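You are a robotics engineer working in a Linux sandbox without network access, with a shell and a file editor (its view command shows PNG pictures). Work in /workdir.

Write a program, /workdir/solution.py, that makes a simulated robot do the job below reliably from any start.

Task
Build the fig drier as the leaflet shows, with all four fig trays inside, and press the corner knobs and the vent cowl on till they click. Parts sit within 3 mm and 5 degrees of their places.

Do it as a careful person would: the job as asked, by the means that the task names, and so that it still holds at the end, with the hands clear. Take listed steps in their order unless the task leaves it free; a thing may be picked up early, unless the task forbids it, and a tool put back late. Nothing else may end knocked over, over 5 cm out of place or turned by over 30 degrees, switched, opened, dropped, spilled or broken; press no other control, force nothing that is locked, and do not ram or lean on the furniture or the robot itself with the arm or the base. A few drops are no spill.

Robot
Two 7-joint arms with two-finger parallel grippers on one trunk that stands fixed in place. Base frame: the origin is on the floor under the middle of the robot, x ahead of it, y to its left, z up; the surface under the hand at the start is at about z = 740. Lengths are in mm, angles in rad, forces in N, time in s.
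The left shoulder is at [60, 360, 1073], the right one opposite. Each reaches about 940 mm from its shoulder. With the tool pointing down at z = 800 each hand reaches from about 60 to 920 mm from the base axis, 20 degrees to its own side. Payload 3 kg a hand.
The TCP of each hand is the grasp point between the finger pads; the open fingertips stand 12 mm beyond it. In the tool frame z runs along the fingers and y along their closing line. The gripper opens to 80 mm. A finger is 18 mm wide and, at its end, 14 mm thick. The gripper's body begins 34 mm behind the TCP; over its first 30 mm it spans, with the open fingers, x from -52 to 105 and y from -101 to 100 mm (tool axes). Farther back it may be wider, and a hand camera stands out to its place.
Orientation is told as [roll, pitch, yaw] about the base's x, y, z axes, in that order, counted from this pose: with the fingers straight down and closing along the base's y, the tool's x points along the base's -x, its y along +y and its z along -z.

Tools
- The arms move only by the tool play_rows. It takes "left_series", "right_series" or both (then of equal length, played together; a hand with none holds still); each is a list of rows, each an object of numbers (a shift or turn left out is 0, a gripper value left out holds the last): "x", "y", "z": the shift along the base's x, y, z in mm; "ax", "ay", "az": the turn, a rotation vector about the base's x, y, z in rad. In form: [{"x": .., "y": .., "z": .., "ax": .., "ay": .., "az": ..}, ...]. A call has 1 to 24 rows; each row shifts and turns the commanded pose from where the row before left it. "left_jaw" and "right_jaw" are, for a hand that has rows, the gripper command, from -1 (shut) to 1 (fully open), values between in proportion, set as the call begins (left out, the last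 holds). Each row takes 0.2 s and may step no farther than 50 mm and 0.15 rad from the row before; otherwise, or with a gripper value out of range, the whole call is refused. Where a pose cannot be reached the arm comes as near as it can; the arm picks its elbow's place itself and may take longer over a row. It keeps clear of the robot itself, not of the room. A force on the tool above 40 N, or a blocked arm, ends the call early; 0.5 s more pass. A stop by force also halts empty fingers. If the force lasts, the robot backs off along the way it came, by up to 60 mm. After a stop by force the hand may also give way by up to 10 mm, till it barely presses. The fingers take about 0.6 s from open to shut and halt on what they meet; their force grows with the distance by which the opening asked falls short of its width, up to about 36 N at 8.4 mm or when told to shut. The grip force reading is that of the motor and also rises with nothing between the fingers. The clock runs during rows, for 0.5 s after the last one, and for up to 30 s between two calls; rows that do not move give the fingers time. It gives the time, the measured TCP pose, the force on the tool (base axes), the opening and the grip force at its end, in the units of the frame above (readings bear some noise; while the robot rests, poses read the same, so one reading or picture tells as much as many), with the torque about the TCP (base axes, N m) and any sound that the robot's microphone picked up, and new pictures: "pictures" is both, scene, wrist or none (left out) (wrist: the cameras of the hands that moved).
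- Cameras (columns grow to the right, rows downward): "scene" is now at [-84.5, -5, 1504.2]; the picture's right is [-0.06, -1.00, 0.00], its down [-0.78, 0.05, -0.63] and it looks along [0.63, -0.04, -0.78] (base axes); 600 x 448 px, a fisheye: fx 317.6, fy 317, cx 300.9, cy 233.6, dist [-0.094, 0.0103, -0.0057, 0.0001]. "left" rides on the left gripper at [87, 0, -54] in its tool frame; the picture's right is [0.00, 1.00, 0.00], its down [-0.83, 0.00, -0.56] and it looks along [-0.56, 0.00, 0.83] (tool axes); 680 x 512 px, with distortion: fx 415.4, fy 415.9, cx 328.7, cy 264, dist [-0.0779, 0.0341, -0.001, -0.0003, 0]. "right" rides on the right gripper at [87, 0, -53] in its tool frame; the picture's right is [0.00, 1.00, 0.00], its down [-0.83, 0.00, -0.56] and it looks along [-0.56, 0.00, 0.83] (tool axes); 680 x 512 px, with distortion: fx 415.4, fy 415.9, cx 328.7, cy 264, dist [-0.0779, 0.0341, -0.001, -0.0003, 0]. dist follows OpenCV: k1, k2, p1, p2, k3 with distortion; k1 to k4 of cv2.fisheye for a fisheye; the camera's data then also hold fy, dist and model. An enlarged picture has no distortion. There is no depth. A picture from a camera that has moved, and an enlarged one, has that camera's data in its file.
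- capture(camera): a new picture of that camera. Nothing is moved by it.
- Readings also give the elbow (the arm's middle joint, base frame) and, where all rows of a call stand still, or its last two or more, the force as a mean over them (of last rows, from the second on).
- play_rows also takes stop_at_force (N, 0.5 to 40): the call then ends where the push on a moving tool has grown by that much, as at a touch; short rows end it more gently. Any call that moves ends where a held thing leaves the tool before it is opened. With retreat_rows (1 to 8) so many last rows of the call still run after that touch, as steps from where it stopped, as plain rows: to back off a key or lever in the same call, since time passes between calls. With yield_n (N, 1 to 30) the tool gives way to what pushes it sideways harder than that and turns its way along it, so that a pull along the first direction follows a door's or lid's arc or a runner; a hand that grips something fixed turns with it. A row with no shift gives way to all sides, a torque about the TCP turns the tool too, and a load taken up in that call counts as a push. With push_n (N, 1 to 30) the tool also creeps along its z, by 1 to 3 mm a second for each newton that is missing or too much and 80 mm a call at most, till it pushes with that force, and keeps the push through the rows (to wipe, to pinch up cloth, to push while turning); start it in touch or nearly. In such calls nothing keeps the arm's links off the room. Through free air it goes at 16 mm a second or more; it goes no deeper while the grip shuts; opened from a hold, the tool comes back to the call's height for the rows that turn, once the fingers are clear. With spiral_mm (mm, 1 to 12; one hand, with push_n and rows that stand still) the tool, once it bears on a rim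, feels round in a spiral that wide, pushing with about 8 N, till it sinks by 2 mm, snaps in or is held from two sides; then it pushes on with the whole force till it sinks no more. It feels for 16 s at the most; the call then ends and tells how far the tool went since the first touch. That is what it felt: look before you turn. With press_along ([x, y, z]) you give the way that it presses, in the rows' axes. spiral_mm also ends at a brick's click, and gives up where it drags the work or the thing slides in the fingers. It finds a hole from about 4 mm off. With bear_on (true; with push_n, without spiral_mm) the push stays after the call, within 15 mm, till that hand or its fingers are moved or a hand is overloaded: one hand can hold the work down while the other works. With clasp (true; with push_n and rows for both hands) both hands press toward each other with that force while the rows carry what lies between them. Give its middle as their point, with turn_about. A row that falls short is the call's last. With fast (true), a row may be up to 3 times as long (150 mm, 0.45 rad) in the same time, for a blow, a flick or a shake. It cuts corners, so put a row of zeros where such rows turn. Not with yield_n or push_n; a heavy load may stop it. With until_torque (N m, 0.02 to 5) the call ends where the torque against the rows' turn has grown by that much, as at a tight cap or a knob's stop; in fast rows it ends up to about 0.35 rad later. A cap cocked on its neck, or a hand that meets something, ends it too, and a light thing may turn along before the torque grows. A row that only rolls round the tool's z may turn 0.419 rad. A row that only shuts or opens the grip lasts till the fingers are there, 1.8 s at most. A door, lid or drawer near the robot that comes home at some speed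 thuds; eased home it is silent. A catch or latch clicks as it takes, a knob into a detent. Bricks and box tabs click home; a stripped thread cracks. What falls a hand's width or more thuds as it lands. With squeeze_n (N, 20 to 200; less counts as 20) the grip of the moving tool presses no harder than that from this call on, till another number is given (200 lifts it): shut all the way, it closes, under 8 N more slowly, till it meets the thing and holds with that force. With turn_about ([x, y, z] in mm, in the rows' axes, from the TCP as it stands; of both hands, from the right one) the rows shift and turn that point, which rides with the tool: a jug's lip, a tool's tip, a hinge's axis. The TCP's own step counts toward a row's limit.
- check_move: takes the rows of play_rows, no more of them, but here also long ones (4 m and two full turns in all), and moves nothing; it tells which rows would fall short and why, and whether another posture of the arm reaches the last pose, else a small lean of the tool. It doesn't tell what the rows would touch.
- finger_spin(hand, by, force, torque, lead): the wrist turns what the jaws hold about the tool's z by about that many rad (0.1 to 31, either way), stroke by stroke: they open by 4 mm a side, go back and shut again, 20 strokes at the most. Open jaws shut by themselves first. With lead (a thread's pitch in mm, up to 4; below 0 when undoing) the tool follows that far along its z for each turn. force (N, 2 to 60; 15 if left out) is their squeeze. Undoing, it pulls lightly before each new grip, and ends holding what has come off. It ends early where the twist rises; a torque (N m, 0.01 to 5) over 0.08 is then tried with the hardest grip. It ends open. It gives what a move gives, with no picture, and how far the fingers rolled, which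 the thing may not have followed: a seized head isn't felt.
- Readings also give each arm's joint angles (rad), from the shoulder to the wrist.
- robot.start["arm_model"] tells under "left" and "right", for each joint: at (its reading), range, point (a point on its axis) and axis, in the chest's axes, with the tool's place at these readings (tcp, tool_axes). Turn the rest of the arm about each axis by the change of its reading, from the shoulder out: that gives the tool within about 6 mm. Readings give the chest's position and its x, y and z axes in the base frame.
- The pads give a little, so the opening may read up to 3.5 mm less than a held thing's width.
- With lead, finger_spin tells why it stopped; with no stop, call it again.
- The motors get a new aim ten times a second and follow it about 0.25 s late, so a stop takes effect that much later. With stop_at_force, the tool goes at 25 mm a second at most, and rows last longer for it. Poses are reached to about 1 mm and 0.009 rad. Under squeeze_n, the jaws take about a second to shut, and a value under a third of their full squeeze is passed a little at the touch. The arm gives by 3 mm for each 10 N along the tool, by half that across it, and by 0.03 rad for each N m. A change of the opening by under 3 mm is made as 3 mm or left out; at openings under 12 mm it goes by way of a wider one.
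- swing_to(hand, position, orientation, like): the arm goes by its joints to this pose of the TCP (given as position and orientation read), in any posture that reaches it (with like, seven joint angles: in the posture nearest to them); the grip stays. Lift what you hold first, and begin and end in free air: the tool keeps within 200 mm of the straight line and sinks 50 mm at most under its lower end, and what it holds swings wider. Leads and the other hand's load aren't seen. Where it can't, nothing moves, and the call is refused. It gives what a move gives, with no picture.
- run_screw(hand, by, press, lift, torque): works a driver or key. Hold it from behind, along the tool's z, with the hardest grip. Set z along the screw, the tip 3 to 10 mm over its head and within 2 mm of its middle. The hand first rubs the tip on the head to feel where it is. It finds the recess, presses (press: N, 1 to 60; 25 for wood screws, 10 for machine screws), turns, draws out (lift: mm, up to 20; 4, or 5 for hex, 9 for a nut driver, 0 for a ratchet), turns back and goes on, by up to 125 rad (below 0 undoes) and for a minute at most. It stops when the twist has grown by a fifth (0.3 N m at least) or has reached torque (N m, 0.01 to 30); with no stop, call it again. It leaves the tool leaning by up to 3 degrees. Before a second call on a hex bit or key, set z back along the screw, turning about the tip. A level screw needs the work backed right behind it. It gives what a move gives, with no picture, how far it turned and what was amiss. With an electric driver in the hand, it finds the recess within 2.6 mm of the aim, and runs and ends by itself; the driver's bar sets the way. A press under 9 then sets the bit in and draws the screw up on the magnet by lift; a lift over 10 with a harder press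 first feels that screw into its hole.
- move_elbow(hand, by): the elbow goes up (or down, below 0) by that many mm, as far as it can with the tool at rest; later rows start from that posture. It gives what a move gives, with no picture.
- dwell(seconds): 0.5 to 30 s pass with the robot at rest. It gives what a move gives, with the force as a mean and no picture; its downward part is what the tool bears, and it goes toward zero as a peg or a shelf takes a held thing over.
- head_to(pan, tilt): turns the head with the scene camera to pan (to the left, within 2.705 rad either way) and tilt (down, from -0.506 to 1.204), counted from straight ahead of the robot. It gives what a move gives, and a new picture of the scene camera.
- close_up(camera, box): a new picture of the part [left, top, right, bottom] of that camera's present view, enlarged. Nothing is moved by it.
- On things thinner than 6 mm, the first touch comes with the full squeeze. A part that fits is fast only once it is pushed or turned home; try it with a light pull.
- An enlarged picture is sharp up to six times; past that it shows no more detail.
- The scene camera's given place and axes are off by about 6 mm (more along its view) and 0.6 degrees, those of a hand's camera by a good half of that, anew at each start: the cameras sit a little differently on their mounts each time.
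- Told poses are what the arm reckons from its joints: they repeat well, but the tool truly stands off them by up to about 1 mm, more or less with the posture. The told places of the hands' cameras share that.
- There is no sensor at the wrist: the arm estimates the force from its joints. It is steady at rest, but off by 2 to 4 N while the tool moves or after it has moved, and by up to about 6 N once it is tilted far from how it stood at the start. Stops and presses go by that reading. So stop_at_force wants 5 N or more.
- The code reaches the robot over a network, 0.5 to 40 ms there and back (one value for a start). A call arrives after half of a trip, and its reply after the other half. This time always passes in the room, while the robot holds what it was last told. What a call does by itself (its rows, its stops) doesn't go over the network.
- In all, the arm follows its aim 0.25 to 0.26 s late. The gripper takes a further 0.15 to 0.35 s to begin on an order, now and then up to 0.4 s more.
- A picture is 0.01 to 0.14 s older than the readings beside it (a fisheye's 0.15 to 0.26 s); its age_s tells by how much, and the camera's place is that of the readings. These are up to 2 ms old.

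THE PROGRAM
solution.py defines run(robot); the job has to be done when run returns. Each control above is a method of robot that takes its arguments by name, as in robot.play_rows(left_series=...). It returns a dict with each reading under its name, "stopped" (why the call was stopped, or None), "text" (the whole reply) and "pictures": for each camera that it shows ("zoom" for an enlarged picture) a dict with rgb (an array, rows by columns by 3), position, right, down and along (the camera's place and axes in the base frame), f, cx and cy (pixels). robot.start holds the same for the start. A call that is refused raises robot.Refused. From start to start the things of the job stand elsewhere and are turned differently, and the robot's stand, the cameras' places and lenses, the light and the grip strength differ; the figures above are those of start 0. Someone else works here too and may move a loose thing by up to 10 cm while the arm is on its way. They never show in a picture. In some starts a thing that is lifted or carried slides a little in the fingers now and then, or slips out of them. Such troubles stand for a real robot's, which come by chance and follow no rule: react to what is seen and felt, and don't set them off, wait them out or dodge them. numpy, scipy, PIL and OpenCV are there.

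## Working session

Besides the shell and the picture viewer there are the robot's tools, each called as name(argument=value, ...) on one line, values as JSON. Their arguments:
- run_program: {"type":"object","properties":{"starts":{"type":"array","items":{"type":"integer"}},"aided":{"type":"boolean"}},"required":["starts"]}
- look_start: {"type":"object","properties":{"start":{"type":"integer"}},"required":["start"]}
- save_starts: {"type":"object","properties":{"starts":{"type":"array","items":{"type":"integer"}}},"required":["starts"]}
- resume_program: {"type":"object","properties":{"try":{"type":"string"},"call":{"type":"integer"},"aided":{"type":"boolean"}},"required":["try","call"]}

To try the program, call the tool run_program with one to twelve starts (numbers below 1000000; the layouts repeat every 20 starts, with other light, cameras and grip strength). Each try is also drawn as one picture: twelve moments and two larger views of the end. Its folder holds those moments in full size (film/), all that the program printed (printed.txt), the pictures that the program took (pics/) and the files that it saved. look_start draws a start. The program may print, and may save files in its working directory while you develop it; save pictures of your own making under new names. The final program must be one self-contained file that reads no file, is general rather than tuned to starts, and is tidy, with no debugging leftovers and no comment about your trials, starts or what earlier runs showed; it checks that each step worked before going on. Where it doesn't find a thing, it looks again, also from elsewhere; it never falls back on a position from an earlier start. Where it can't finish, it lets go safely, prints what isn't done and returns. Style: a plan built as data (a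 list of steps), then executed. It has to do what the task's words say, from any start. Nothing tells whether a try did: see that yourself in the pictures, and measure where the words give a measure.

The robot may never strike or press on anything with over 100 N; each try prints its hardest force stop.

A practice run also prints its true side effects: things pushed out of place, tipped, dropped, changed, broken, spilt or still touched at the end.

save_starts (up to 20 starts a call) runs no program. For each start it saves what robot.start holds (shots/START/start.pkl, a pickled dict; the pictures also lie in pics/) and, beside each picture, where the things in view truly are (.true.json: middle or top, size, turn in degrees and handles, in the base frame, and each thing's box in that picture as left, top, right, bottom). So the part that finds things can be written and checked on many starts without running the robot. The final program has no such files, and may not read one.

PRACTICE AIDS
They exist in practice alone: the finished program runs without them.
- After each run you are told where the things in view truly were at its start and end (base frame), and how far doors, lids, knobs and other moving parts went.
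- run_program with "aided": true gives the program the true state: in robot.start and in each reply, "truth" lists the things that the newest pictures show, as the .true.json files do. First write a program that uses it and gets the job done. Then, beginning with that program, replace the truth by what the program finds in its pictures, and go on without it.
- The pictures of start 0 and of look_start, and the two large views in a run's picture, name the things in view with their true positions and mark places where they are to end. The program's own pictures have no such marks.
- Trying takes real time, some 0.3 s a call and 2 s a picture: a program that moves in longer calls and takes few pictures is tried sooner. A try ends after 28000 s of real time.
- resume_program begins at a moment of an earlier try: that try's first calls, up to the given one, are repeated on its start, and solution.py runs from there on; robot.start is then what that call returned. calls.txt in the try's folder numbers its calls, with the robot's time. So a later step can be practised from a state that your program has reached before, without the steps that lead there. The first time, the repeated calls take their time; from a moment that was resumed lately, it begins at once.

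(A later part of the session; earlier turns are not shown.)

```bash
cd /workdir && cat src/10_geometry.py src/20_shapes.py src/30_vision.py
```

```text
"""Builds the fig drier as its leaflet shows. Lengths are in mm, angles in rad."""
import itertools
import math
from dataclasses import dataclass, field
from functools import cached_property, lru_cache

import cv2
import numpy as np
from scipy import ndimage
from scipy.optimize import least_squares
from scipy.spatial.transform import Rotation

# ---------------------------------------------------------------- poses

IDENTITY = np.eye(4)
UP = np.array([0.0, 0.0, 1.0])
QUARTER = math.pi / 2


def motion(step):
    """The pose of a shift and a rotation vector."""
    result = np.eye(4)
    result[:3, :3] = Rotation.from_rotvec(step[3:6]).as_matrix()
    result[:3, 3] = step[:3]
    return result


def step_of(pose):
    """The shift and the rotation vector of a pose."""
    return np.r_[pose[:3, 3], Rotation.from_matrix(pose[:3, :3]).as_rotvec()]


def at(x=0.0, y=0.0, z=0.0, yaw=0.0):
    cos, sin = math.cos(yaw), math.sin(yaw)
    return np.array([[cos, -sin, 0.0, x], [sin, cos, 0.0, y], [0.0, 0.0, 1.0, z], [0.0, 0.0, 0.0, 1.0]])


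def pitched(angle):
    return motion([0.0, 0.0, 0.0, 0.0, angle, 0.0])


def rolled(angle):
    return motion([0.0, 0.0, 0.0, angle, 0.0, 0.0])


def raised(pose, height):
    return at(z=height) @ pose


def backed(pose, distance):
    """The pose shifted along its own z."""
    return pose @ at(z=distance)


def unit(vector):
    return vector / np.linalg.norm(vector)


def inverse(pose):
    return np.linalg.inv(pose)


def moved(pose, points):
    return np.asarray(points, float) @ pose[:3, :3].T + pose[:3, 3]


def yaw_of(pose):
    """The turn about z that is left when the pose is set upright the shortest way."""
    return math.atan2(pose[1, 0] - pose[0, 1], pose[0, 0] + pose[1, 1])


def tilt_of(pose):
    return math.acos(max(-1.0, min(1.0, pose[2, 2])))


def upright(pose, z=None):
    return at(pose[0, 3], pose[1, 3], pose[2, 3] if z is None else z, yaw_of(pose))


def wrapped(angle, period=2 * math.pi):
    return (angle + period / 2) % period - period / 2


def apart(one, other):
    """The level distance between two poses."""
    return float(np.linalg.norm(one[:2, 3] - other[:2, 3]))


def misfit_of(pose, goal):
    """The distance and the angle between two poses."""
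    step = step_of(inverse(goal) @ pose)
    return np.linalg.norm(step.reshape(2, 3), axis=1)


def turns(count):
    return np.arange(count) * 2 * math.pi / count


def circle(radius, z, count=8):
    return [(radius * math.cos(turn), radius * math.sin(turn), z) for turn in turns(count)]


def both(*values):
    """Every combination of signs of the values."""
    return list(itertools.product(*[(value, -value) for value in values]))


# ---------------------------------------------------------------- shapes


def box(x0, x1, y0, y1, z0, z1):
    return np.sort([[x0, y0, z0], [x1, y1, z1]], axis=0).astype(float)


class Shape:
    """Boxes, upright rods (x, y, z0, z1, radius), level rings (x, y, z, radius) and edgeless meshes."""

    def __init__(self, boxes=(), rods=(), rings=(), meshes=(), step=4.0):
        self.boxes, self.rods = [*boxes, *meshes], list(rods)
        points, ways = [np.zeros((0, 3))], [np.zeros((0, 3))]
        for low, high in boxes:
            for axis in range(3):
                length = high[axis] - low[axis]
                count = int(max(3, length / step)) if length > 3 else 0
                for u, v in itertools.product((low, high), repeat=2):
                    line = np.zeros((count, 3))
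                    line[:, axis] = np.linspace(low[axis], high[axis], count + 2)[1:-1]
                    line[:, axis - 1], line[:, axis - 2] = u[axis - 1], v[axis - 2]
                    points.append(line)
                    ways.append(np.tile(np.eye(3)[axis], (count, 1)))
        for x, y, z, radius in rings:
            turn = turns(int(max(20, 2.5 * radius)))
            points.append([x, y, z] + radius * np.c_[np.cos(turn), np.sin(turn), 0 * turn])
            ways.append(np.c_[-np.sin(turn), np.cos(turn), 0 * turn])
        self.points, self.ways = np.vstack(points), np.vstack(ways)

    @staticmethod
    def joined(members, edgeless=()):
        """One shape of several (shape, pose), each turned by whole quarters at most."""
        whole = Shape()
        for shape, pose in (*members, *edgeless):
            whole.boxes += [np.sort(moved(pose, corners), axis=0) for corners in shape.boxes]
        for shape, pose in members:
            whole.rods += [(*moved(pose, (x, y, z0)), z1 + pose[2, 3], radius) for x, y, z0, z1, radius in shape.rods]
            whole.points = np.vstack([whole.points, moved(pose, shape.points)])
            whole.ways = np.vstack([whole.ways, shape.ways @ pose[:3, :3].T])
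        return whole

    @cached_property
    def skin(self):
        """Points all over the surface."""
        points = [np.zeros((0, 3))]
        for low, high in self.boxes:
            grid = np.array(list(itertools.product(*map(np.linspace, low, high, 2 + (high - low).astype(int) // 8))))
            points.append(grid[((grid == low) | (grid == high)).any(1)])
        for x, y, z0, z1, radius in self.rods:
            points += [np.add(circle(share * radius, z, 16), (x, y, 0))
                       for share, z in ((0.5, z0), (1, z0), (1, (z0 + z1) / 2), (1, z1), (0.5, z1))]
        return np.vstack(points)

    @cached_property
    def bounds(self):
        return np.array([self.skin.min(0), self.skin.max(0)])

    def lowest(self, pose):
        return float((self.skin @ pose[2, :3]).min() + pose[2, 3])

    def gap(self, points):
        """How far the nearest of the points lies outside the shape's level outline."""
        return float((np.abs(points[..., :2]) - np.abs(self.bounds[:, :2]).max(0)).max(-1).min())

    def share_of(self, points):
        """The share of the points that lies well within the boxes."""
        return float(np.any([((points > low + 1.5) & (points < high - 1.5)).all(1) for low, high in self.boxes], axis=0).mean())

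    def spans(self, origins, rays, margin):
        """For each box and rod, after how many of their lengths the rays enter it and leave it."""
        origins, rays = np.atleast_2d(origins).T.copy(), np.atleast_2d(rays).T.copy()
        rays[np.abs(rays) < 1e-6] = 1e-6
        for low, high in self.boxes:
            a, b = (low[:, None] - margin - origins) / rays, (high[:, None] + margin - origins) / rays
            yield np.minimum(a, b).max(0), np.maximum(a, b).min(0)
        for x, y, z0, z1, radius in self.rods:
            offset = origins[:2] - [[x], [y]]
            square = (rays[:2] ** 2).sum(0)
            middle = -(rays[:2] * offset).sum(0) / square
            half = np.sqrt(np.maximum(middle ** 2 - ((offset ** 2).sum(0) - (radius + margin) ** 2) / square, 0))
            a, b = (z0 - margin - origins[2]) / rays[2], (z1 + margin - origins[2]) / rays[2]
            yield np.maximum(middle - half, np.minimum(a, b)), np.minimum(middle + half, np.maximum(a, b))

    def depth(self, eye, points, margin=-0.03):
        """The share of the way from the eye to each point after which the shape is met (all in its own frame)."""
        nearest = np.full(len(points), np.inf)
        for enter, leave in self.spans(eye, points - eye, margin):
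            nearest = np.where((enter < leave) & (leave > 0), np.minimum(nearest, enter), nearest)
        return nearest

    def escape(self, pose, way, points, margin):
        """How far the shape has to go that way from a pose until it is past all of the points."""
        back = inverse(pose)
        return max(float(leave[enter < leave].max(initial=0.0))
                   for enter, leave in self.spans(moved(back, points), -back[:3, :3] @ way, margin))

    def edges(self, eye):
        """Points on the edges that show from the eye, and the edges' directions there."""
        points, ways = [self.points], [self.ways]
        for x, y, z0, z1, radius in self.rods:
            distance = math.hypot(eye[0] - x, eye[1] - y)
            if distance > 1.5 * radius and z1 - z0 > 5:
                heights = np.linspace(z0, z1, 10)[1:-1]
                for side in (1, -1):
                    turn = math.atan2(eye[1] - y, eye[0] - x) + side * math.acos(radius / distance)
                    points.append([(x + radius * math.cos(turn), y + radius * math.sin(turn), z) for z in heights])
                    ways.append(np.tile([0.0, 0.0, 1.0], (len(heights), 1)))
        points, ways = np.vstack(points), np.vstack(ways)
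        shown = self.depth(eye, points) >= 1
        return points[shown], ways[shown]


# Every part has its origin in the middle of the face that it stands on. The drier is as wide as
# the base's x and opens along its y. A side frame's x points into the drier.
POST_X, POST_Y = 84.0, 68.0
GROOVE_Y = 67.1
RUNNER_TOPS = (16.0, 48.0, 80.0, 112.0)
BASE_HEIGHT, FRAME_HEIGHT, SCREEN_HEIGHT, TRAY_HEIGHT, ROOF_HEIGHT = 18.0, 141.7, 140.0, 18.0, 8.0
PEG_BELOW, PEG_ABOVE = 14.0, 18.2
TRAY_DEPTH, TRAY_WALL = 121.0, 7.0
COLLAR_TOP, SPIGOT = 24.0, 10.0
FIGS = [(0.0, 0.0)] + [(x, y) for x in (42.0, -42.0) for y in (34.0, 0.0, -34.0)]

BASE = Shape(boxes=[box(-108, 108, -90, 90, 0, BASE_HEIGHT), box(-60, 60, -52, 52, 17, 18.4)],
             rings=[(x, y, BASE_HEIGHT, 4.85) for x, y in both(POST_X, POST_Y)])
FRAME = Shape(
    boxes=[box(-8, 8, -56, 56, 128, FRAME_HEIGHT)]
    + [box(x0, x1, side * y0, side * y1, 0, FRAME_HEIGHT) for side in (1, -1)
       for x0, x1, y0, y1 in ((-8, 6, 56, 80), (6, 12, 56, 62.4), (6, 12, 71.8, 80))]
    + [box(12, 21, -60, 60, top - 6, top - 0.2) for top in RUNNER_TOPS]
    + [box(-2, 12, -56, 56, top - 6, top + 5.6) for top in RUNNER_TOPS],
    rods=[(0, y, z0, z1, 4.5) for y in (POST_Y, -POST_Y)
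          for z0, z1 in ((FRAME_HEIGHT, FRAME_HEIGHT + PEG_ABOVE - 3), (3 - PEG_BELOW, 0))],
    rings=[(0, y, FRAME_HEIGHT + PEG_ABOVE, 2.95) for y in (POST_Y, -POST_Y)],
    meshes=[box(-3, -2, -56, 56, 0, 128)], step=5.0)
SCREEN = Shape(boxes=[box(-4, 4, side * 64, side * 77, 0, SCREEN_HEIGHT) for side in (1, -1)]
               + [box(-4, 4, -64, 64, z, z + 13) for z in (0, SCREEN_HEIGHT - 13)],
               meshes=[box(-0.5, 0.5, -64, 64, 13, SCREEN_HEIGHT - 13)], step=3.0)
TRAY = Shape(boxes=[box(side * 63, side * 70, -60.5, 60.5, 0, TRAY_HEIGHT) for side in (1, -1)]
             + [box(-63, 63, side * 53.5, side * 60.5, 0, TRAY_HEIGHT) for side in (1, -1)],
             rings=[(x, y, 15.6, 16.0) for x, y in FIGS], meshes=[box(-63, 63, -53.5, 53.5, 0, 1)])
ROOF = Shape(boxes=[box(-100, 100, -83, 83, 0, ROOF_HEIGHT)], rods=[(0, 0, ROOF_HEIGHT, COLLAR_TOP, 18.0)],
             rings=[(x, y, ROOF_HEIGHT, 5.25) for x, y in both(POST_X, POST_Y)]
             + [(0, 0, COLLAR_TOP, 18.0), (0, 0, COLLAR_TOP, 13.0)])
KNOB = Shape(rods=[(0, 0, 0, 15.7, 10.85), (0, 0, 15.7, 19.8, 6.4)],
             rings=[(0, 0, 0, 10.85), (0, 0, 0, 4.85), (0, 0, 15.7, 10.85), (0, 0, 19.8, 6.5)])
COWL = Shape(rods=[(0, 0, 0, 10, 12.0), (0, 0, 10, 23.4, 17.5), (0, 0, 23.4, 26.7, 21.0), (0, 0, 31, 35, 3.0)],
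             rings=[(0, 0, 0, 12.0), (0, 0, 10, 17.5), (0, 0, 23.4, 21.0), (0, 0, 26.7, 21.0)])
RACK = Shape(boxes=[box(-105, 101, -89, 89, 0, 22)])
SLOTTED_RACK = Shape(meshes=[box(x0, x1, -89, 89, 0, 22) for x0, x1 in ((-105, -30), (-20, 20), (30, 101))])
FRAMES_IN_RACK = (at(-85.5, 0, 22), at(75.5, 0, 22, math.pi))
SCREENS_IN_RACK = (at(-25, 0, 5), at(25, 0, 5))
FULL_RACK = Shape.joined([(RACK, IDENTITY)] + [(FRAME, pose) for pose in FRAMES_IN_RACK]
                         + [(SCREEN, pose) for pose in SCREENS_IN_RACK])
WHOLE_DRIER = Shape(meshes=[box(-104, 104, -87, 87, 0, 188)])
TABLE = Shape(boxes=[box(0, 700, -650, 650, -30, 0)], step=8.0)
FINGERTIP = 12.0    # beyond the grasp point
FINGER_BACK = 55.5  # from the grasp point to the back of a fully open finger


@lru_cache(maxsize=None)
def hand_shape(opening):
    """The gripper about its grasp point: z is up the fingers, y across them, the camera is at -x."""
    fingers = [box(-half, half, side * opening / 2, side * (opening / 2 + thickness), z0, z1) for side in (1, -1)
               for half, thickness, z0, z1 in ((9, 14, -FINGERTIP, 2), (10, 20, 2, 14), (11, 26, 14, 34))]
    return Shape(meshes=fingers + [box(-32, 32, -101, 101, 34, 100), box(-105, 52, -17, 17, 36, 80),
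                                   box(-48, 48, -48, 48, 100, 260), box(-35, 35, -88, 0, 95, 140)])


# ---------------------------------------------------------------- pictures


class View:
    """A picture with its camera; mount_error corrects the camera's told pose, hands are (shape, pose) in its way."""

    def __init__(self, picture, mount_error=IDENTITY, hands=()):
        self.picture, self.hands, self.told = picture, list(hands), np.eye(4)
        axes = np.column_stack([picture[name] for name in ("right", "down", "along")])
        self.told[:3, :3] = Rotation.from_matrix(axes).as_matrix()
        self.told[:3, 3] = picture["position"]
        self.pose = self.told @ mount_error
        self.focal = np.array([picture["f"], picture.get("fy", picture["f"])], float)
        self.centre = np.array([picture["cx"], picture["cy"]], float)
        self.lens = picture.get("model")
        self.distortion = picture.get("dist")
        self.image = cv2.GaussianBlur(np.asarray(picture["rgb"], np.float32), (0, 0), 0.7)
        self.root = np.sqrt(self.image)
        self.size = np.array(self.image.shape[1::-1])
        self.blurred = {}

    @cached_property
    def tones(self):
        return tones(self.image)

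    def edges(self, blur):
        """For eight directions, at half the size, how much an edge across that direction stands out nearby."""
        blur = max(1, round(blur / 2))
        if blur not in self.blurred:
            slopes = np.stack([cv2.Sobel(self.root, -1, *order, scale=0.25) for order in ((1, 0), (0, 1))], -1)
            maps = np.array([cv2.pyrDown(np.minimum(np.linalg.norm(slopes @ way, axis=2), 1))
                             for way in np.float32(circle(1, 0, 16))[:8, :2]])
            self.blurred[blur] = np.array([cv2.GaussianBlur(edge, (0, 0), blur - 0.5) - cv2.blur(edge, (6 * blur + 3,) * 2)
                                           for edge in maps - np.roll(maps, 4, 0)])
        return self.blurred[blur]

    def depth(self, blockers, points, margin):
        """The share of the way to each point after which one of the blockers or hands is met."""
        ends = np.vstack([self.pose[:3, 3], points])
        nearest = np.full(len(points), np.inf)
        for shape, pose in (*self.hands, *blockers):
            local = moved(inverse(pose), ends)
            nearest = np.minimum(nearest, shape.depth(local[0], local[1:], margin))
        return nearest

    def pixels(self, points, pose=IDENTITY):
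        """Where points, given in the frame of pose, show in the picture."""
        local = moved(inverse(self.pose) @ pose, points)
        flat = local[..., :2] / np.maximum(local[..., 2:], 1e-3)
        square = (flat ** 2).sum(-1, keepdims=True)
        if self.lens == "fisheye":
            radius = np.sqrt(square) + 1e-9
            angle = np.arctan(radius)
            flat = flat * angle * np.polyval([*self.distortion[::-1], 1], angle ** 2) / radius
        elif self.distortion is not None:
            k1, k2, p1, p2, k3 = self.distortion
            square = np.minimum(square, 2.0)
            x, y = np.clip(flat[..., :1], -2, 2), np.clip(flat[..., 1:], -2, 2)
            flat = flat * np.polyval([k3, k2, k1, 1], square) + np.concatenate(
                [2 * p1 * x * y + p2 * (square + 2 * x * x), p1 * (square + 2 * y * y) + 2 * p2 * x * y], -1)
        return flat * self.focal + self.centre

    def inside(self, pixels, border=3):
        return ((pixels > border) & (pixels < self.size - 1 - border)).all(-1)

    def box_around(self, points):
        """The part of the picture that holds these points, as far as they are in it."""
        pixels = np.clip(self.pixels(points), 0, self.size - 1)
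        half = np.clip(1.1 * (np.ptp(pixels, axis=0) / self.size).max(), 0.17, 1.0) * (self.size - 1) / 2
        middle = np.clip((pixels.min(0) + pixels.max(0)) / 2, half, self.size - 1 - half)
        return [int(value) for value in (*(middle - half + 0.5), *(middle + half + 0.5))]

    def sample(self, pixels):
        pixels = np.clip(pixels, -1e4, 1e4).astype(np.float32)
        return cv2.remap(self.root, pixels[..., 0], pixels[..., 1], cv2.INTER_LINEAR, borderMode=cv2.BORDER_REPLICATE)


class Trace:
    """The edges of a shape in a view, each matched to the picture's nearest clear edge."""

    def __init__(self, view, shape, pose, blockers, reach):
        points, ways = shape.edges(moved(inverse(pose), view.pose[:3, 3]))
        keep = view.inside(view.pixels(points, pose)) & (view.depth(blockers, moved(pose, points), 0.5 * reach) >= 1)
        points, ways = points[keep], ways[keep]
        self.view, self.points = view, points
        self.pixels = view.pixels(points, pose)
        along = view.pixels(points + 0.01 * ways, pose) - self.pixels
        along /= np.linalg.norm(along, axis=1, keepdims=True) + 1e-12
        self.across = np.c_[-along[:, 1], along[:, 0]]
        self.scale = view.focal[0] / np.maximum(moved(inverse(view.pose) @ pose, points)[:, 2], 1.0)
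        self.reach = np.maximum(2.0, reach * self.scale)
        self.offset, self.strength = self.match(along) if len(points) else (np.zeros(0), np.zeros(0))

    def match(self, along):
        steps = np.arange(-2 * math.ceil(self.reach.max()) - 4, 2 * math.ceil(self.reach.max()) + 5) / 2
        line = self.pixels[:, None] + steps[None, :, None] * self.across[:, None]
        profile = sum(self.view.sample(line + side * along[:, None]) for side in (-2, 0, 2)) / 3
        slope = np.linalg.norm(profile[:, 4:] - profile[:, :-4], axis=2)
        left, middle, right = slope[:, :-2], slope[:, 1:-1], slope[:, 2:]
        steps = steps[3:-3]
        share = steps / self.reach[:, None]
        merit = middle * (middle >= left) * (middle >= right) * (np.abs(share) <= 1) * np.exp(-share ** 2)
        best = (np.arange(len(merit)), merit.argmax(1))
        bend = np.minimum(left[best] - 2 * middle[best] + right[best], -1e-6)
        offset = steps[best[1]] + 0.25 * np.clip((left[best] - right[best]) / bend, -2, 2)
        return offset, np.minimum(middle[best] * (merit[best] > 0), 1.0)

    def shift(self, pose):
        """How far each edge point moves across its edge when the shape takes this pose."""
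        return ((self.view.pixels(self.points, pose) - self.pixels) * self.across).sum(1)

    def agreement(self):
        """For each edge point, how clearly the picture has an edge just there (0 to 1)."""
        return self.strength * (np.abs(self.offset) < np.maximum(0.8, 0.3 * self.scale))


COARSE = (4.0, 3.0, 2.0, 1.5, 1.0, 0.6, 0.6)
FINE = (1.5, 1.0, 0.6, 0.6)


def agreement_of(traces):
    """The share of the traces' edges that the pictures bear out."""
    values = np.concatenate([trace.agreement() for trace in traces])
    return float(values.mean()) if len(values) >= 8 else 0.0


def adjust(sights, place, spread, reaches=COARSE, start=None):
    """Finds the unknowns for which the shapes' edges lie on those in the pictures.

    sights: (view, shape, blockers) each; place(unknowns) gives a pose for each sight; spread is how
    far from zero each unknown is expected. Returns the unknowns and a trace for each sight.
    """
    spread = np.asarray(spread, float)
    unknowns = np.zeros(len(spread)) if start is None else np.array(start, float)
    for reach in reaches:
        traces = [Trace(view, shape, pose, blockers, reach)
                  for (view, shape, blockers), pose in zip(sights, place(unknowns))]
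        offset, strength, scale, window = (np.concatenate([getattr(trace, name) for trace in traces])
                                           for name in ("offset", "strength", "scale", "reach"))
        slopes = np.column_stack([
            np.concatenate([trace.shift(pose) for trace, pose in zip(traces, place(unknowns + step))]) / 1e-3
            for step in 1e-3 * np.diag(spread)])
        trust = strength ** 2 / (1.0 + (0.25 * scale) ** 2)
        change = np.zeros(len(spread))
        for tolerance in (1.0, 1.0, 0.6, 0.6, 0.4, 0.4, 0.4):
            weight = trust / (1 + ((offset - slopes @ change) / (tolerance * window)) ** 2) ** 2
            change = np.linalg.solve(slopes.T @ (slopes * weight[:, None]) + np.eye(len(spread)),
                                     slopes.T @ (weight * offset) - unknowns / spread)
        unknowns = unknowns + change * spread
    return unknowns, traces


def best_of(*fits):
    return max(fits, key=lambda result: result[1])


def fit(views, shape, guess, spread, blockers=(), reaches=COARSE, starts=(None,)):
    """The pose of a shape near a guess, and its agreement; spread is along and about its own axes."""
    sights = [(view, shape, blockers) for view in views]
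    found = [adjust(sights, lambda step: [guess @ motion(step)] * len(views), spread, reaches, start)
             for start in starts]
    return best_of(*((guess @ motion(step), agreement_of(traces)) for step, traces in found))


def scan(views, shape, guess, spread, blockers=(), count=4000):
    """Like fit, for a guess that may be far off: tries many poses against blurred edges and improves the best."""
    random, middle = np.random.default_rng(0), shape.bounds.mean(0)
    pivot, samples = guess @ at(*middle), []
    for trace in (Trace(view, shape, guess, blockers, 1.0) for view in views):
        some = random.permutation(len(trace.points))[:300 if len(views) < 3 else 120]
        ways = np.round(np.arctan2(*trace.across[some].T[::-1]) * 8 / math.pi).astype(int) % 8
        samples += [(trace.view, trace.points[some] - middle, ways, trace.scale.mean())] if len(some) else []

    def merits(steps, blur):
        total = np.zeros(len(steps))
        for view, points, ways, scale in samples:
            places = points @ Rotation.from_rotvec(-steps[:, 3:]).as_matrix() + steps[:, None, :3]
            pixels = np.clip(view.pixels(places, pivot) + 1, 0, view.size - 1).astype(int) // 2
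            total += view.edges(blur * scale)[ways, pixels[..., 1], pixels[..., 0]].sum(1)
        return total

    steps = spread * random.normal(size=(count, 6))
    for blur, most in ((3.0, 400), (2.0, 100), (1.0, 20)):
        scores = np.concatenate([merits(some, blur) for some in np.array_split(steps, 1 + len(steps) // 2000)])
        steps, scores = steps[np.argsort(-scores)[:most]], -np.sort(-scores)[:most]
        stride = np.minimum(spread, 0.7 * blur * np.repeat((1.0, 1 / (shape.bounds[1] - middle).max()), 3))
        for _ in range(12):
            trials = steps + stride * random.normal(size=steps.shape)
            gains = np.maximum(merits(trials, blur) - scores, 0)
            steps, scores = np.where(gains[:, None] > 0, trials, steps), scores + gains
    found = pivot @ motion(steps[scores.argmax()]) @ at(*-middle)
    return fit(views, shape, found, np.minimum(spread, (3, 3, 3, 0.1, 0.1, 0.1)), blockers, COARSE[2:])
```

```bash
cd /workdir && cat src/40_finding.py src/50_kinds.py
```

```text
# ---------------------------------------------------------------- finding parts by their colours


def ramp(value, low, high):
    return np.clip((value - low) / (high - low), 0, 1).astype(np.float32)


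def chroma(image, floor):
    """Red over green, green over blue and the brightness, as logarithms."""
    logs = np.log(image + floor)
    return np.dstack([logs[..., 0] - logs[..., 1], logs[..., 1] - logs[..., 2], logs[..., 1]])


def disc(size):
    return cv2.getStructuringElement(cv2.MORPH_ELLIPSE, (size, size))


def tones(image):
    """For each pixel, how much it has each of the parts' colours, judged against the table's grey."""
    sample = image[::4, ::4].reshape(-1, 3)
    sample = sample[sample[:, 1] > 0.37 * np.percentile(sample[:, 1], 95)]
    casts, grey = chroma(sample, 6.0)[0, :, :2], np.full(3, 150.0)
    for width in (0.3, 0.15, 0.1):
        near = (np.abs(casts - chroma(grey, 6.0)[0, 0, :2]) < width).all(1)
        if near.sum() > 50:
            grey = np.median(sample[near], 0)
    red, yellow, light = np.moveaxis(chroma(image / grey, 0.08), 2, 0)
    warm = ramp(red + 0.25 * yellow, 0.1, 0.22) * ramp(red, 0.02, 0.1) * ramp(light, -1.8, -1.3)
    maps = {"red": ramp(red, 0.33, 0.48), "warm": warm, "green": ramp(-red, 0.1, 0.22),
            "wood": warm * ramp(-red, -0.6, -0.45), "brown": ramp(red, 0.12, 0.22) * ramp(-light, 0.05, 0.25),
            "dark": ramp(-light, 0.2, 0.7) * (1 - warm), "light": ramp(light, -0.4, -0.1) * (1 - warm),
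            "table": ramp(light, -0.6, -0.3) * ramp(-light, -0.32, -0.18) * (1 - warm)}
    rims = ramp(cv2.morphologyEx(np.float32(light), cv2.MORPH_GRADIENT, disc(5)), 0.08, 0.16)
    filled = cv2.morphologyEx(np.maximum(rims, 1 - maps["table"]), cv2.MORPH_CLOSE, disc(35))
    maps["metal"] = cv2.morphologyEx(filled * (1 - warm), cv2.MORPH_OPEN, disc(13))  # it may mirror the table's grey
    return {**maps, **{"not " + name: 1 - value for name, value in maps.items()}}


def spread_out(z, *points):
    return [(x, y, z) for point in points for x, y in set(both(*point))]


# Colours that a part shows, and where. The first entry holds however the part is turned.
# Round parts have their x toward the camera.
BASE_MARKS = [("dark", circle(36, 18, 6)), ("wood", spread_out(18, (70, 0), (0, 62), (100, 0), (0, 82))),
              ("dark", spread_out(18, (54, 46))), ("wood", spread_out(18, (102, 50), (60, 84), (102, 84))),
              ("not wood", spread_out(18, (56, 25), (25, 48)))]
ROOF_MARKS = [("red", circle(55, 8, 6)), ("red", spread_out(8, (94, 77), (94, 30), (40, 77))),
              ("not red", circle(15, 24, 6)), ("not red", spread_out(8, (114, 50), (60, 97)))]
TRAY_MARKS = [("red", circle(6, 15, 4)), ("red", spread_out(15, (42, 0), (42, 34))),
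              ("not red", spread_out(15, (0, 34), (21, 17), (21, 40))),
              ("red", spread_out(15, (36, 34), (48, 34), (42, 28), (42, 40)))]
RACK_MARKS = [("not light", circle(12, 100, 4)), ("green", spread_out(144, (25, 0))),
              ("green", spread_out(144, (25, 40), (25, 72))), ("wood", spread_out(163, (80, 0), (80, 40), (80, 74))),
              ("green", [point for z in (40, 80, 120) for point in spread_out(z, (25, 75))]),
              ("not light", spread_out(18, (100, 84), (50, 84), (0, 84)))]
KNOB_MARKS = [("brown", [(0, 0, 10)]), ("brown", [(0, 7, 10), (0, -7, 10), (8, 0, 6), (-3, 0, 17)]),
              ("not warm", [(0, 18, 10), (0, -18, 10), (22, 0, 0), (-20, 0, 20)]),
              ("not warm", [(14, 15, 2), (14, -15, 2), (-14, 15, 18), (-14, -15, 18)]),
              ("table", circle(34, 8))]
COWL_MARKS = [("dark", [(17, y, 15) for y in (-8, -4, 0, 4, 8)]), ("light", circle(12, 30, 6)),
              ("table", [(0, 32, 10), (0, -32, 10), (30, 0, 0), (20, 24, 0), (20, -24, 0), (-32, 0, 26)]),
              ("not dark", [(17, y, 15) for y in (-34, -28, 28, 34)]), ("not warm", circle(26, 12))]
LEAST_LIKENESS = 0.15


def likeness(views, marks, spots):
    """How well the views show these marks at each spot (x, y, z, yaw); unseen marks count half."""
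    score = np.ones(len(spots))
    for tone, points in marks:
        alive = np.flatnonzero(score > 0.1)
        x, y, z = np.array(points, float).T
        cos, sin = np.cos(spots[alive, 3:]), np.sin(spots[alive, 3:])
        places = spots[alive, None, :3] + np.dstack([cos * x - sin * y, sin * x + cos * y, z + 0 * cos])
        total, seen = np.full(places.shape[:2], 0.005), np.full(places.shape[:2], 0.01)
        for view in views:
            pixels = view.pixels(places)
            inside = view.inside(pixels)
            total[inside] += view.tones[tone][tuple(pixels[inside].round().astype(int).T[::-1])]
            seen += inside
        score[alive] *= (total / seen).mean(1)
    return score * (score > 0.1)


def search(views, kind, low, high, z, cell=3.0):
    """Poses between two corners at which the views show a kind's colours, each with its score."""
    x, y = (grid.ravel() for grid in np.mgrid[low[0]:high[0]:cell, low[1]:high[1]:cell])
    eye = views[0].pose[:3, 3]
    spots = np.c_[x, y, z + 0 * x, np.arctan2(eye[1] - y, eye[0] - x)]
    spots = spots[np.any([view.inside(view.pixels(spots[:, :3])) for view in views], axis=0)]
    spots = spots[likeness(views, kind.marks[:1], spots) > 0.4]
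    if not kind.round:
        spots = np.c_[np.repeat(spots[:, :3], 36, 0), np.tile(turns(36) / 2, len(spots))]
    score = np.concatenate([likeness(views, kind.marks, some) for some in np.array_split(spots, 1 + len(spots) // 50000)])
    found = []
    while len(found) < 12 and score.max(initial=0) > LEAST_LIKENESS:
        best = spots[score.argmax()]
        offsets = np.c_[spots[:, :3] - best[:3], wrapped(spots[:, 3] - best[3], math.pi)]
        distance = np.linalg.norm(offsets[:, :2], axis=1)
        weight = np.maximum(score - 0.8 * score.max(), 0) * (distance < 15) * (np.abs(offsets[:, 3]) < 0.3)
        found.append((at(*(best + weight @ offsets / weight.sum())), float(score.max())))
        score = score * (distance > kind.spacing)
    return found


# ---------------------------------------------------------------- finding a fallen part, however it lies

CELL = 4.0


def line(start, end, count):
    return list(np.linspace(start, end, count))


def ball(radius, z):
    ways = np.array([way for way in itertools.product((-1, 0, 1), repeat=3) if any(way)])
    return list(radius * ways / np.linalg.norm(ways, axis=1, keepdims=True) + (0, 0, z))


# Colours that fill a part's body, and where.
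FRAME_CORE = [("wood", line((2, 68, -8), (2, 68, 152), 12) + line((2, -68, -8), (2, -68, 152), 12)
               + line((0, -48, 135), (0, 48, 135), 7)
               + [point for top in RUNNER_TOPS for point in line((9, -44, top - 2), (9, 44, top - 2), 5)]),
              ("not wood", [(2, y, z) for y in (100, -100) for z in (20, 70, 120)] + [(2, 0, -15), (2, 0, 160)])]
SCREEN_CORE = [("green", [point for y in (70.5, -70.5) for point in line((0, y, 6), (0, y, 134), 10)]
                + [point for z in (6.5, 133.5) for point in line((0, -57, z), (0, 57, z), 9)])]
TRAY_CORE = [("wood", spread_out(10, (66.5, 0), (66.5, 28), (66.5, 57), (0, 57), (22, 57), (44, 57))),
             ("red", [(x, y, 13) for x, y in FIGS])]
KNOB_CORE = [("brown", ball(6, 10)), ("not brown", ball(24, 10))]
COWL_CORE = [("metal", ball(9, 19)), ("not metal", ball(36, 19))]


def evidence(views, blockers, names, low, high):
    """For each of these colours, a grid between two corners of how well all the views show it in each cell."""
    grid = np.mgrid[tuple(map(slice, low, high, [CELL] * 3))].astype(np.float32)
    points = grid.reshape(3, -1).T
    sums, seen = {name: np.zeros(len(points)) for name in names}, np.zeros(len(points))
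    for view in views:
        columns, rows = np.mgrid[1:view.size[0]:3, 1:view.size[1]:3]
        rays = np.c_[(np.c_[columns.ravel(), rows.ravel()] - view.centre) / view.focal, np.ones(rows.size)]
        known = view.depth(blockers, moved(view.pose, rays), 1.0).reshape(rows.shape)
        pixels = view.pixels(points)
        shown = np.flatnonzero(view.inside(pixels))
        column, row = pixels[shown].round().astype(int).T
        behind = known[column // 3, row // 3] - moved(inverse(view.pose), points[shown])[:, 2]
        for name, total in sums.items():
            value = view.tones[name][row, column] * np.where(np.isfinite(behind), 0.6, 1.0)
            total[shown] += (behind > 0) * np.log((value + 0.1) / 0.5)
        seen[shown] += behind > 0
    return {name: ((0.5 * np.exp(total / len(views)) - 0.1) * np.minimum(seen / 2, 1)).reshape(grid.shape[1:])
            for name, total in sums.items()}


class Hunt:
    """Looks between two corners for poses in which a kind's body fills what has its colours in all the views."""

    def __init__(self, views, blockers, kind, low, high):
        self.kind, self.low, self.random = kind, low, np.random.default_rng(0)
        self.grids = evidence(views, blockers, {name.removeprefix("not ") for name, _ in kind.core}, low, high)
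        for grid in self.grids.values():
            grid *= self.is_borne(grid.shape, blockers)

    def is_borne(self, counts, blockers):
        """For each cell, whether it is near enough to the table or to a known part for the body to rest on that."""
        tops, size = np.ones(counts[:2]), np.linalg.norm(np.ptp(self.kind.shape.bounds, axis=0)) / CELL
        for shape, pose in blockers:
            cells = np.clip((moved(pose, shape.skin) - self.low) / CELL, 0, np.subtract(counts, 1)).astype(int)
            np.maximum.at(tops, (cells[:, 0], cells[:, 1]), cells[:, 2])
        return np.arange(counts[2]) < ndimage.maximum_filter(tops, round(size))[..., None] + size

    def jolted(self, poses, shift, turn):
        steps = self.random.normal(size=(2, len(poses), 3))
        poses = poses.copy()
        poses[:, :3, 3] += shift * steps[0]
        poses[:, :3, :3] = Rotation.from_rotvec(turn * steps[1] * (not self.kind.round)).as_matrix() @ poses[:, :3, :3]
        return poses

    def seeds(self, count=40000):
        """Poses of the body's middle, turned at random, that have one of its points in a likely cell."""
        name, points = self.kind.core[0]
        grid, choice = self.grids[name], self.random.choice
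        poses = choice([at(yaw=yaw) @ flip for yaw in turns(24) for flip in self.kind.flips], count)
        poses = self.jolted(poses, 0.0, self.random.uniform(0, 1, (count, 1)) ** 2)
        weights = grid.ravel() ** 4 + 1e-9
        cells = np.transpose(np.unravel_index(choice(grid.size, count, p=weights / weights.sum()), grid.shape))
        offsets = poses[:, :3, :3] @ (choice(points, count) - self.kind.middle)[..., None]
        poses[:, :3, 3] = self.low + CELL * cells - offsets[..., 0]
        return poses

    def merits(self, grids, poses):
        product = 1.0
        for name, points in self.kind.core:
            places = poses[:, :3, :3] @ (points - self.kind.middle).T + poses[:, :3, 3:] - self.low[:, None]
            values = ndimage.map_coordinates(grids[name.removeprefix("not ")], places.swapaxes(0, 1) / CELL, order=1)
            product = product * (1 - values if name.startswith("not ") else values).mean(1)
        return product

    def climb(self, poses, blur, most):
        """Improves the best few poses, in different places, step by step."""
        grids = {name: ndimage.gaussian_filter(grid, blur) for name, grid in self.grids.items()}
        merits = self.merits(grids, poses)
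        order = np.argsort(-merits)
        keep = order[np.sort(np.unique(poses[order, :3, 3] // (CELL * blur), axis=0, return_index=True)[1])[:most]]
        poses, merits = poses[keep], merits[keep]
        for size in np.geomspace(5 * blur, blur, 60):
            trials = self.jolted(poses, size, size / 80)
            gains = self.merits(grids, trials) - merits
            poses, merits = np.where(gains[:, None, None] > 0, trials, poses), merits + np.maximum(gains, 0)
        return poses, merits

    def guesses(self, count):
        """The likeliest poses, each in another place."""
        poses = self.seeds()
        for blur, most in ((1.5, 800), (1.0, 200), (0.5, 60)):
            poses, merits = self.climb(poses, blur, most)
        for _ in range(count):
            if merits.max() > LEAST_LIKENESS:
                best = poses[merits.argmax()]
                merits = merits * (np.linalg.norm(poses[:, :3, 3] - best[:3, 3], axis=1) > 30)
                yield best @ at(*-self.kind.middle)


# ---------------------------------------------------------------- the parts of the kit

CLEAR_SIGHT = 0.42


@dataclass(eq=False)
class Grip:
    """A way to hold a part."""
    pose: np.ndarray          # the hand's, in the part's frame
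    width: float              # between the fingers
    opening: int              # of the fingers as they come to it
    seats: bool = False       # whether the part can be built in from it
    pinch: bool = False       # whether just the fingertips get hold
    rough: np.ndarray = None  # how the part lay, if it is only to be set down like that elsewhere
    cost: float = 0.0


@dataclass(eq=False)
class Kind:
    """How a kind of part looks, how it is held and how it goes in."""
    name: str
    count: int
    shape: Shape
    marks: list = None                           # its colours, if it stands on the table
    core: list = None                            # and those by which it is found when it has fallen
    flips: list = field(default_factory=lambda: [IDENTITY])  # turns that leave the latter much the same
    spins: int = 2                               # in how many turns about its z it is just the same
    spacing: float = 150.0                       # how near two of them can lie
    grips: list = field(default_factory=list)
    play: tuple = (3.0, 0.8, 3.0, 0.02, 0.05, 0.01)  # in the fingers, along and about the hand's axes
    entries: list = field(default_factory=list)  # ways into its seat: its poses, counted from the seat
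    hover: np.ndarray = field(default_factory=lambda: at(z=12))  # where it waits, counted from the way's start
    last: np.ndarray = field(default_factory=at)  # its pose as it is let go, counted from the seat
    clear_sight: float = CLEAR_SIGHT             # the least agreement in a hand's camera
    least_agreement: float = 0.25                # and in a search
    least_merit: float = 0.1
    room: float = 10.0                           # that it needs beside the drier to be picked up

    def __post_init__(self):
        body = Shape(meshes=hand_shape(80).boxes[6:])
        self.grips = [grip for grip in self.grips if not body.escape(grip.pose, grip.pose[:3, 2], self.shape.skin, 3.0)]

    @property
    def round(self):
        return self.spins > 4

    @property
    def middle(self):
        return self.shape.bounds.mean(0)

    @property
    def top(self):
        """The middle of the face by which it is pressed down."""
        return UP * self.shape.skin[np.abs(self.shape.skin[:, :2]).max(1) < 20, 2].max()

    def spun(self, pose):
        return [pose @ at(yaw=turn) for turn in turns(self.spins)]

    def flipped(self, pose):
        """Poses about the same middle that are easily taken for this one."""
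        centre = pose @ at(*self.middle)
        centre = at(*centre[:3, 3]) if self.round else centre @ inverse(self.flips[0])
        return [centre @ flip @ at(*-self.middle) for flip in self.flips]


def leaning(grips, seating=0.0):
    """The grips, and the same with the hand leaning about the fingers' closing line, which gives more reach."""
    return grips + [Grip(backed(grip.pose, 6 * size) @ pitched(lean), grip.width, grip.opening,
                         seats=size <= seating, cost=grip.cost + 200 * size)
                    for size in (0.1, 0.2, 0.3, 0.4, 0.5) for lean in (size, -size) for grip in grips]


def round_grips(height, reach, width):
    """Across the axis at this height, from straight above to straight below."""
    return [Grip(backed(at(z=height) @ pitched(lean), reach + min(3.5, 6 * abs(lean))), width, width + 20,
                 seats=abs(lean) < 0.31, cost=200 * abs(lean)) for lean in 0.15 * np.arange(-20, 22)]


def rail_grips(offsets, height, width, seating=0.0):
    """Across the top rail, from its middle toward the camera's end."""
    return leaning([Grip(at(0, side * offset, height, -side * QUARTER), width, width + 22, seats=True, cost=2 * offset)
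                    for offset in offsets for side in (1, -1)], seating)


def side_grips(x, y, width):
    """Across the thickness of an upright side: to take it from the other hand, or from where it leans on something."""
    def across(heights, spare, cost):
        return [Grip(at(x, side * y, z) @ rolled(-side * QUARTER) @ at(yaw=yaw), width, width + spare, cost=cost)
                for z in heights for side in (1, -1) for yaw in (QUARTER, -QUARTER)]

    return across((40, 70), 26, 100) + leaning(across((45, 70, 95), 12, 250))


def pinches(face, x, bars):
    """Across bars (y, z, width, whether upright) from the face toward +x or -x, with the fingertips at x."""
    return [Grip(backed(at(x, y, z) @ pitched(face * QUARTER), FINGERTIP) @ at(yaw=turn + QUARTER * (not standing)),
                 width, width + 14, pinch=True, cost=200 + 0.3 * math.hypot(y, z - 70))
            for y, z, width, standing in bars for turn in (0, math.pi)]


def straight_entry(height, depth):
    return [[at(z=height + 3), at(z=height - depth)]]


def leaning_entry(side):
    """A screen has no chamfer: one corner dips into its groove, then the edge, then the screen is set upright."""
    return [at(side * across, along, FRAME_HEIGHT - depth) @ motion([0, 0, 0, -rake, side * lean, 0]) @ at(-4 * side, -77)
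            for across, along, depth, lean, rake in ((2.0, 75.0, -3.0, 0.2, 0.03), (2.0, 75.0, 2.0, 0.2, 0.03),
                                                     (2.0, 78.2, 2.0, 0.2, 0.03), (2.0, 78.2, 2.0, 0.2, 0.0),
                                                     (4.7, 78.0, 2.5, 0.2, 0.0), (4.7, 77.5, 4.5, 0.1, 0.0),
                                                     (4.2, 77.0, 8.0, 0.0, 0.0))]


def toppled(*tilts):
    return [IDENTITY, pitched(math.pi)] + [at(yaw=yaw) @ pitched(tilt) for tilt in tilts for yaw in turns(10)]


FLAT_FLIPS = [pitched(QUARTER) @ rolled(roll) @ at(yaw=yaw) for roll in turns(4) for yaw in turns(2)]
TRAY_GRIPS = leaning([Grip(at(0, 57, 17, yaw), TRAY_WALL, 28, seats=True) for yaw in (0, math.pi)]
                     + [Grip(at(66.5, 17, 17, yaw), TRAY_WALL, 20, cost=150) for yaw in (QUARTER, -QUARTER)])
FRAME_GRIPS = (rail_grips((20, 40), 136, 16, 0.4) + side_grips(2, 78, 20)
               + pinches(-1, -3.5, [(y, z, 24, True) for y in (68, -68) for z in (30, 70, 110)] + [(0, 135, 14, False)])
               + pinches(1, 13, [(y, z, 38, False) for y in (0, 35, -35) for z in (29, 61, 93)]))
SCREEN_BARS = [(y, z, 13, True) for y in (70.5, -70.5) for z in (30, 70, 110)] \
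    + [(y, z, 13, False) for y in (0, 40, -40) for z in (6.5, 133.5)]
SCREEN_GRIPS = rail_grips((0, 15, 30), 140, 8) + side_grips(0, 77, 8) + pinches(1, 1.5, SCREEN_BARS)
ROUND_PLAY = (1.0, 0.8, 1.5, 0.005, 0.03, 0.005)

BASES = Kind("drier base", 1, BASE, BASE_MARKS, BASE_MARKS[:4])
RACKS = Kind("rack", 1, RACK, RACK_MARKS, least_agreement=0.1, least_merit=0.04)
ROOFS = Kind("drier roof", 1, ROOF, ROOF_MARKS, ROOF_MARKS[:2] + ROOF_MARKS[3:], [IDENTITY, at(yaw=QUARTER)],
             grips=leaning([Grip(at(z=22.5, yaw=yaw), 36, 60, seats=True) for yaw in (0, QUARTER)]),
             play=(1.0, 0.8, 2.0, 0.02, 0.05, 0.05), entries=straight_entry(PEG_ABOVE, 6))
TRAYS = Kind("fig tray", 4, TRAY, TRAY_MARKS, TRAY_CORE, [IDENTITY, at(yaw=QUARTER)], spacing=100, grips=TRAY_GRIPS,
             play=(3.0, 0.8, 3.0, 0.05, 0.05, 0.02), entries=[[at(y=152, z=4), at(y=112, z=4)]],
             hover=at(y=22, z=12), last=at(y=42))
KNOBS = Kind("corner knob", 4, KNOB, KNOB_MARKS, KNOB_CORE, toppled(QUARTER, 2.45), 24, 24, round_grips(10, 5, 22),
             ROUND_PLAY, straight_entry(PEG_ABOVE - ROOF_HEIGHT, 5), clear_sight=0.3, least_merit=0.2, room=55)
COWLS = Kind("vent cowl", 1, COWL, COWL_MARKS, COWL_CORE, toppled(1.2, 2.7), 24, 40, round_grips(25, 3, 42),
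             ROUND_PLAY, straight_entry(SPIGOT, 5), clear_sight=0.3, least_merit=0.12, room=45)
FRAMES = Kind("side frame", 2, FRAME, None, FRAME_CORE, FLAT_FLIPS, 1, grips=FRAME_GRIPS,
              entries=straight_entry(PEG_BELOW, 6))
SCREENS = Kind("fly screen", 2, SCREEN, None, SCREEN_CORE, FLAT_FLIPS[:4:2], grips=SCREEN_GRIPS,
               entries=[leaning_entry(1), leaning_entry(-1)])
LARGE, SMALL = (ROOFS, BASES, RACKS, TRAYS), (KNOBS, COWLS)

# Where the parts belong, in the base's frame; its +y is the front.
EAVES = BASE_HEIGHT + FRAME_HEIGHT
NEAR_SEAT, FAR_SEAT = at(-POST_X, 0, BASE_HEIGHT), at(POST_X, 0, BASE_HEIGHT, math.pi)
BACK_SEAT, FRONT_SEAT = (at(0, y, BASE_HEIGHT, QUARTER) for y in (-GROOVE_Y, GROOVE_Y))
TRAY_SEATS = [at(z=BASE_HEIGHT + top) for top in RUNNER_TOPS]
ROOF_SEAT = at(z=EAVES)
KNOB_SEATS = [at(x, y, EAVES + ROOF_HEIGHT) for x, y in both(POST_X, POST_Y)]
COWL_SEAT = at(z=EAVES + COLLAR_TOP - SPIGOT)
SEATS = {FRAMES: [NEAR_SEAT, FAR_SEAT], SCREENS: [BACK_SEAT, FRONT_SEAT], TRAYS: TRAY_SEATS, ROOFS: [ROOF_SEAT],
         KNOBS: KNOB_SEATS, COWLS: [COWL_SEAT], BASES: []}


@dataclass(eq=False)
class Part:
    """A part with its last known pose."""
    kind: Kind
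    pose: np.ndarray
    holder: object = None     # the rack or the base that it sits in
    seat: np.ndarray = None   # its pose on that holder
    lost: bool = False        # it is no longer at its pose and has to be looked for
    stray: bool = False       # it was lost and may lie any way up
    doubts: int = 0           # how often it was not to be had at its pose
    searches: int = 0         # how often it was looked for in vain
    clicked: bool = False

    def points(self):
        return moved(self.pose, self.kind.shape.skin)

    def note(self, pose):
        """Notes a new pose, turned as like the old one as the part's symmetry allows."""
        turn = yaw_of(inverse(pose) @ self.pose)
        self.pose = pose @ at(yaw=turn if self.kind.round else turn - wrapped(turn, 2 * math.pi / self.kind.spins))
```

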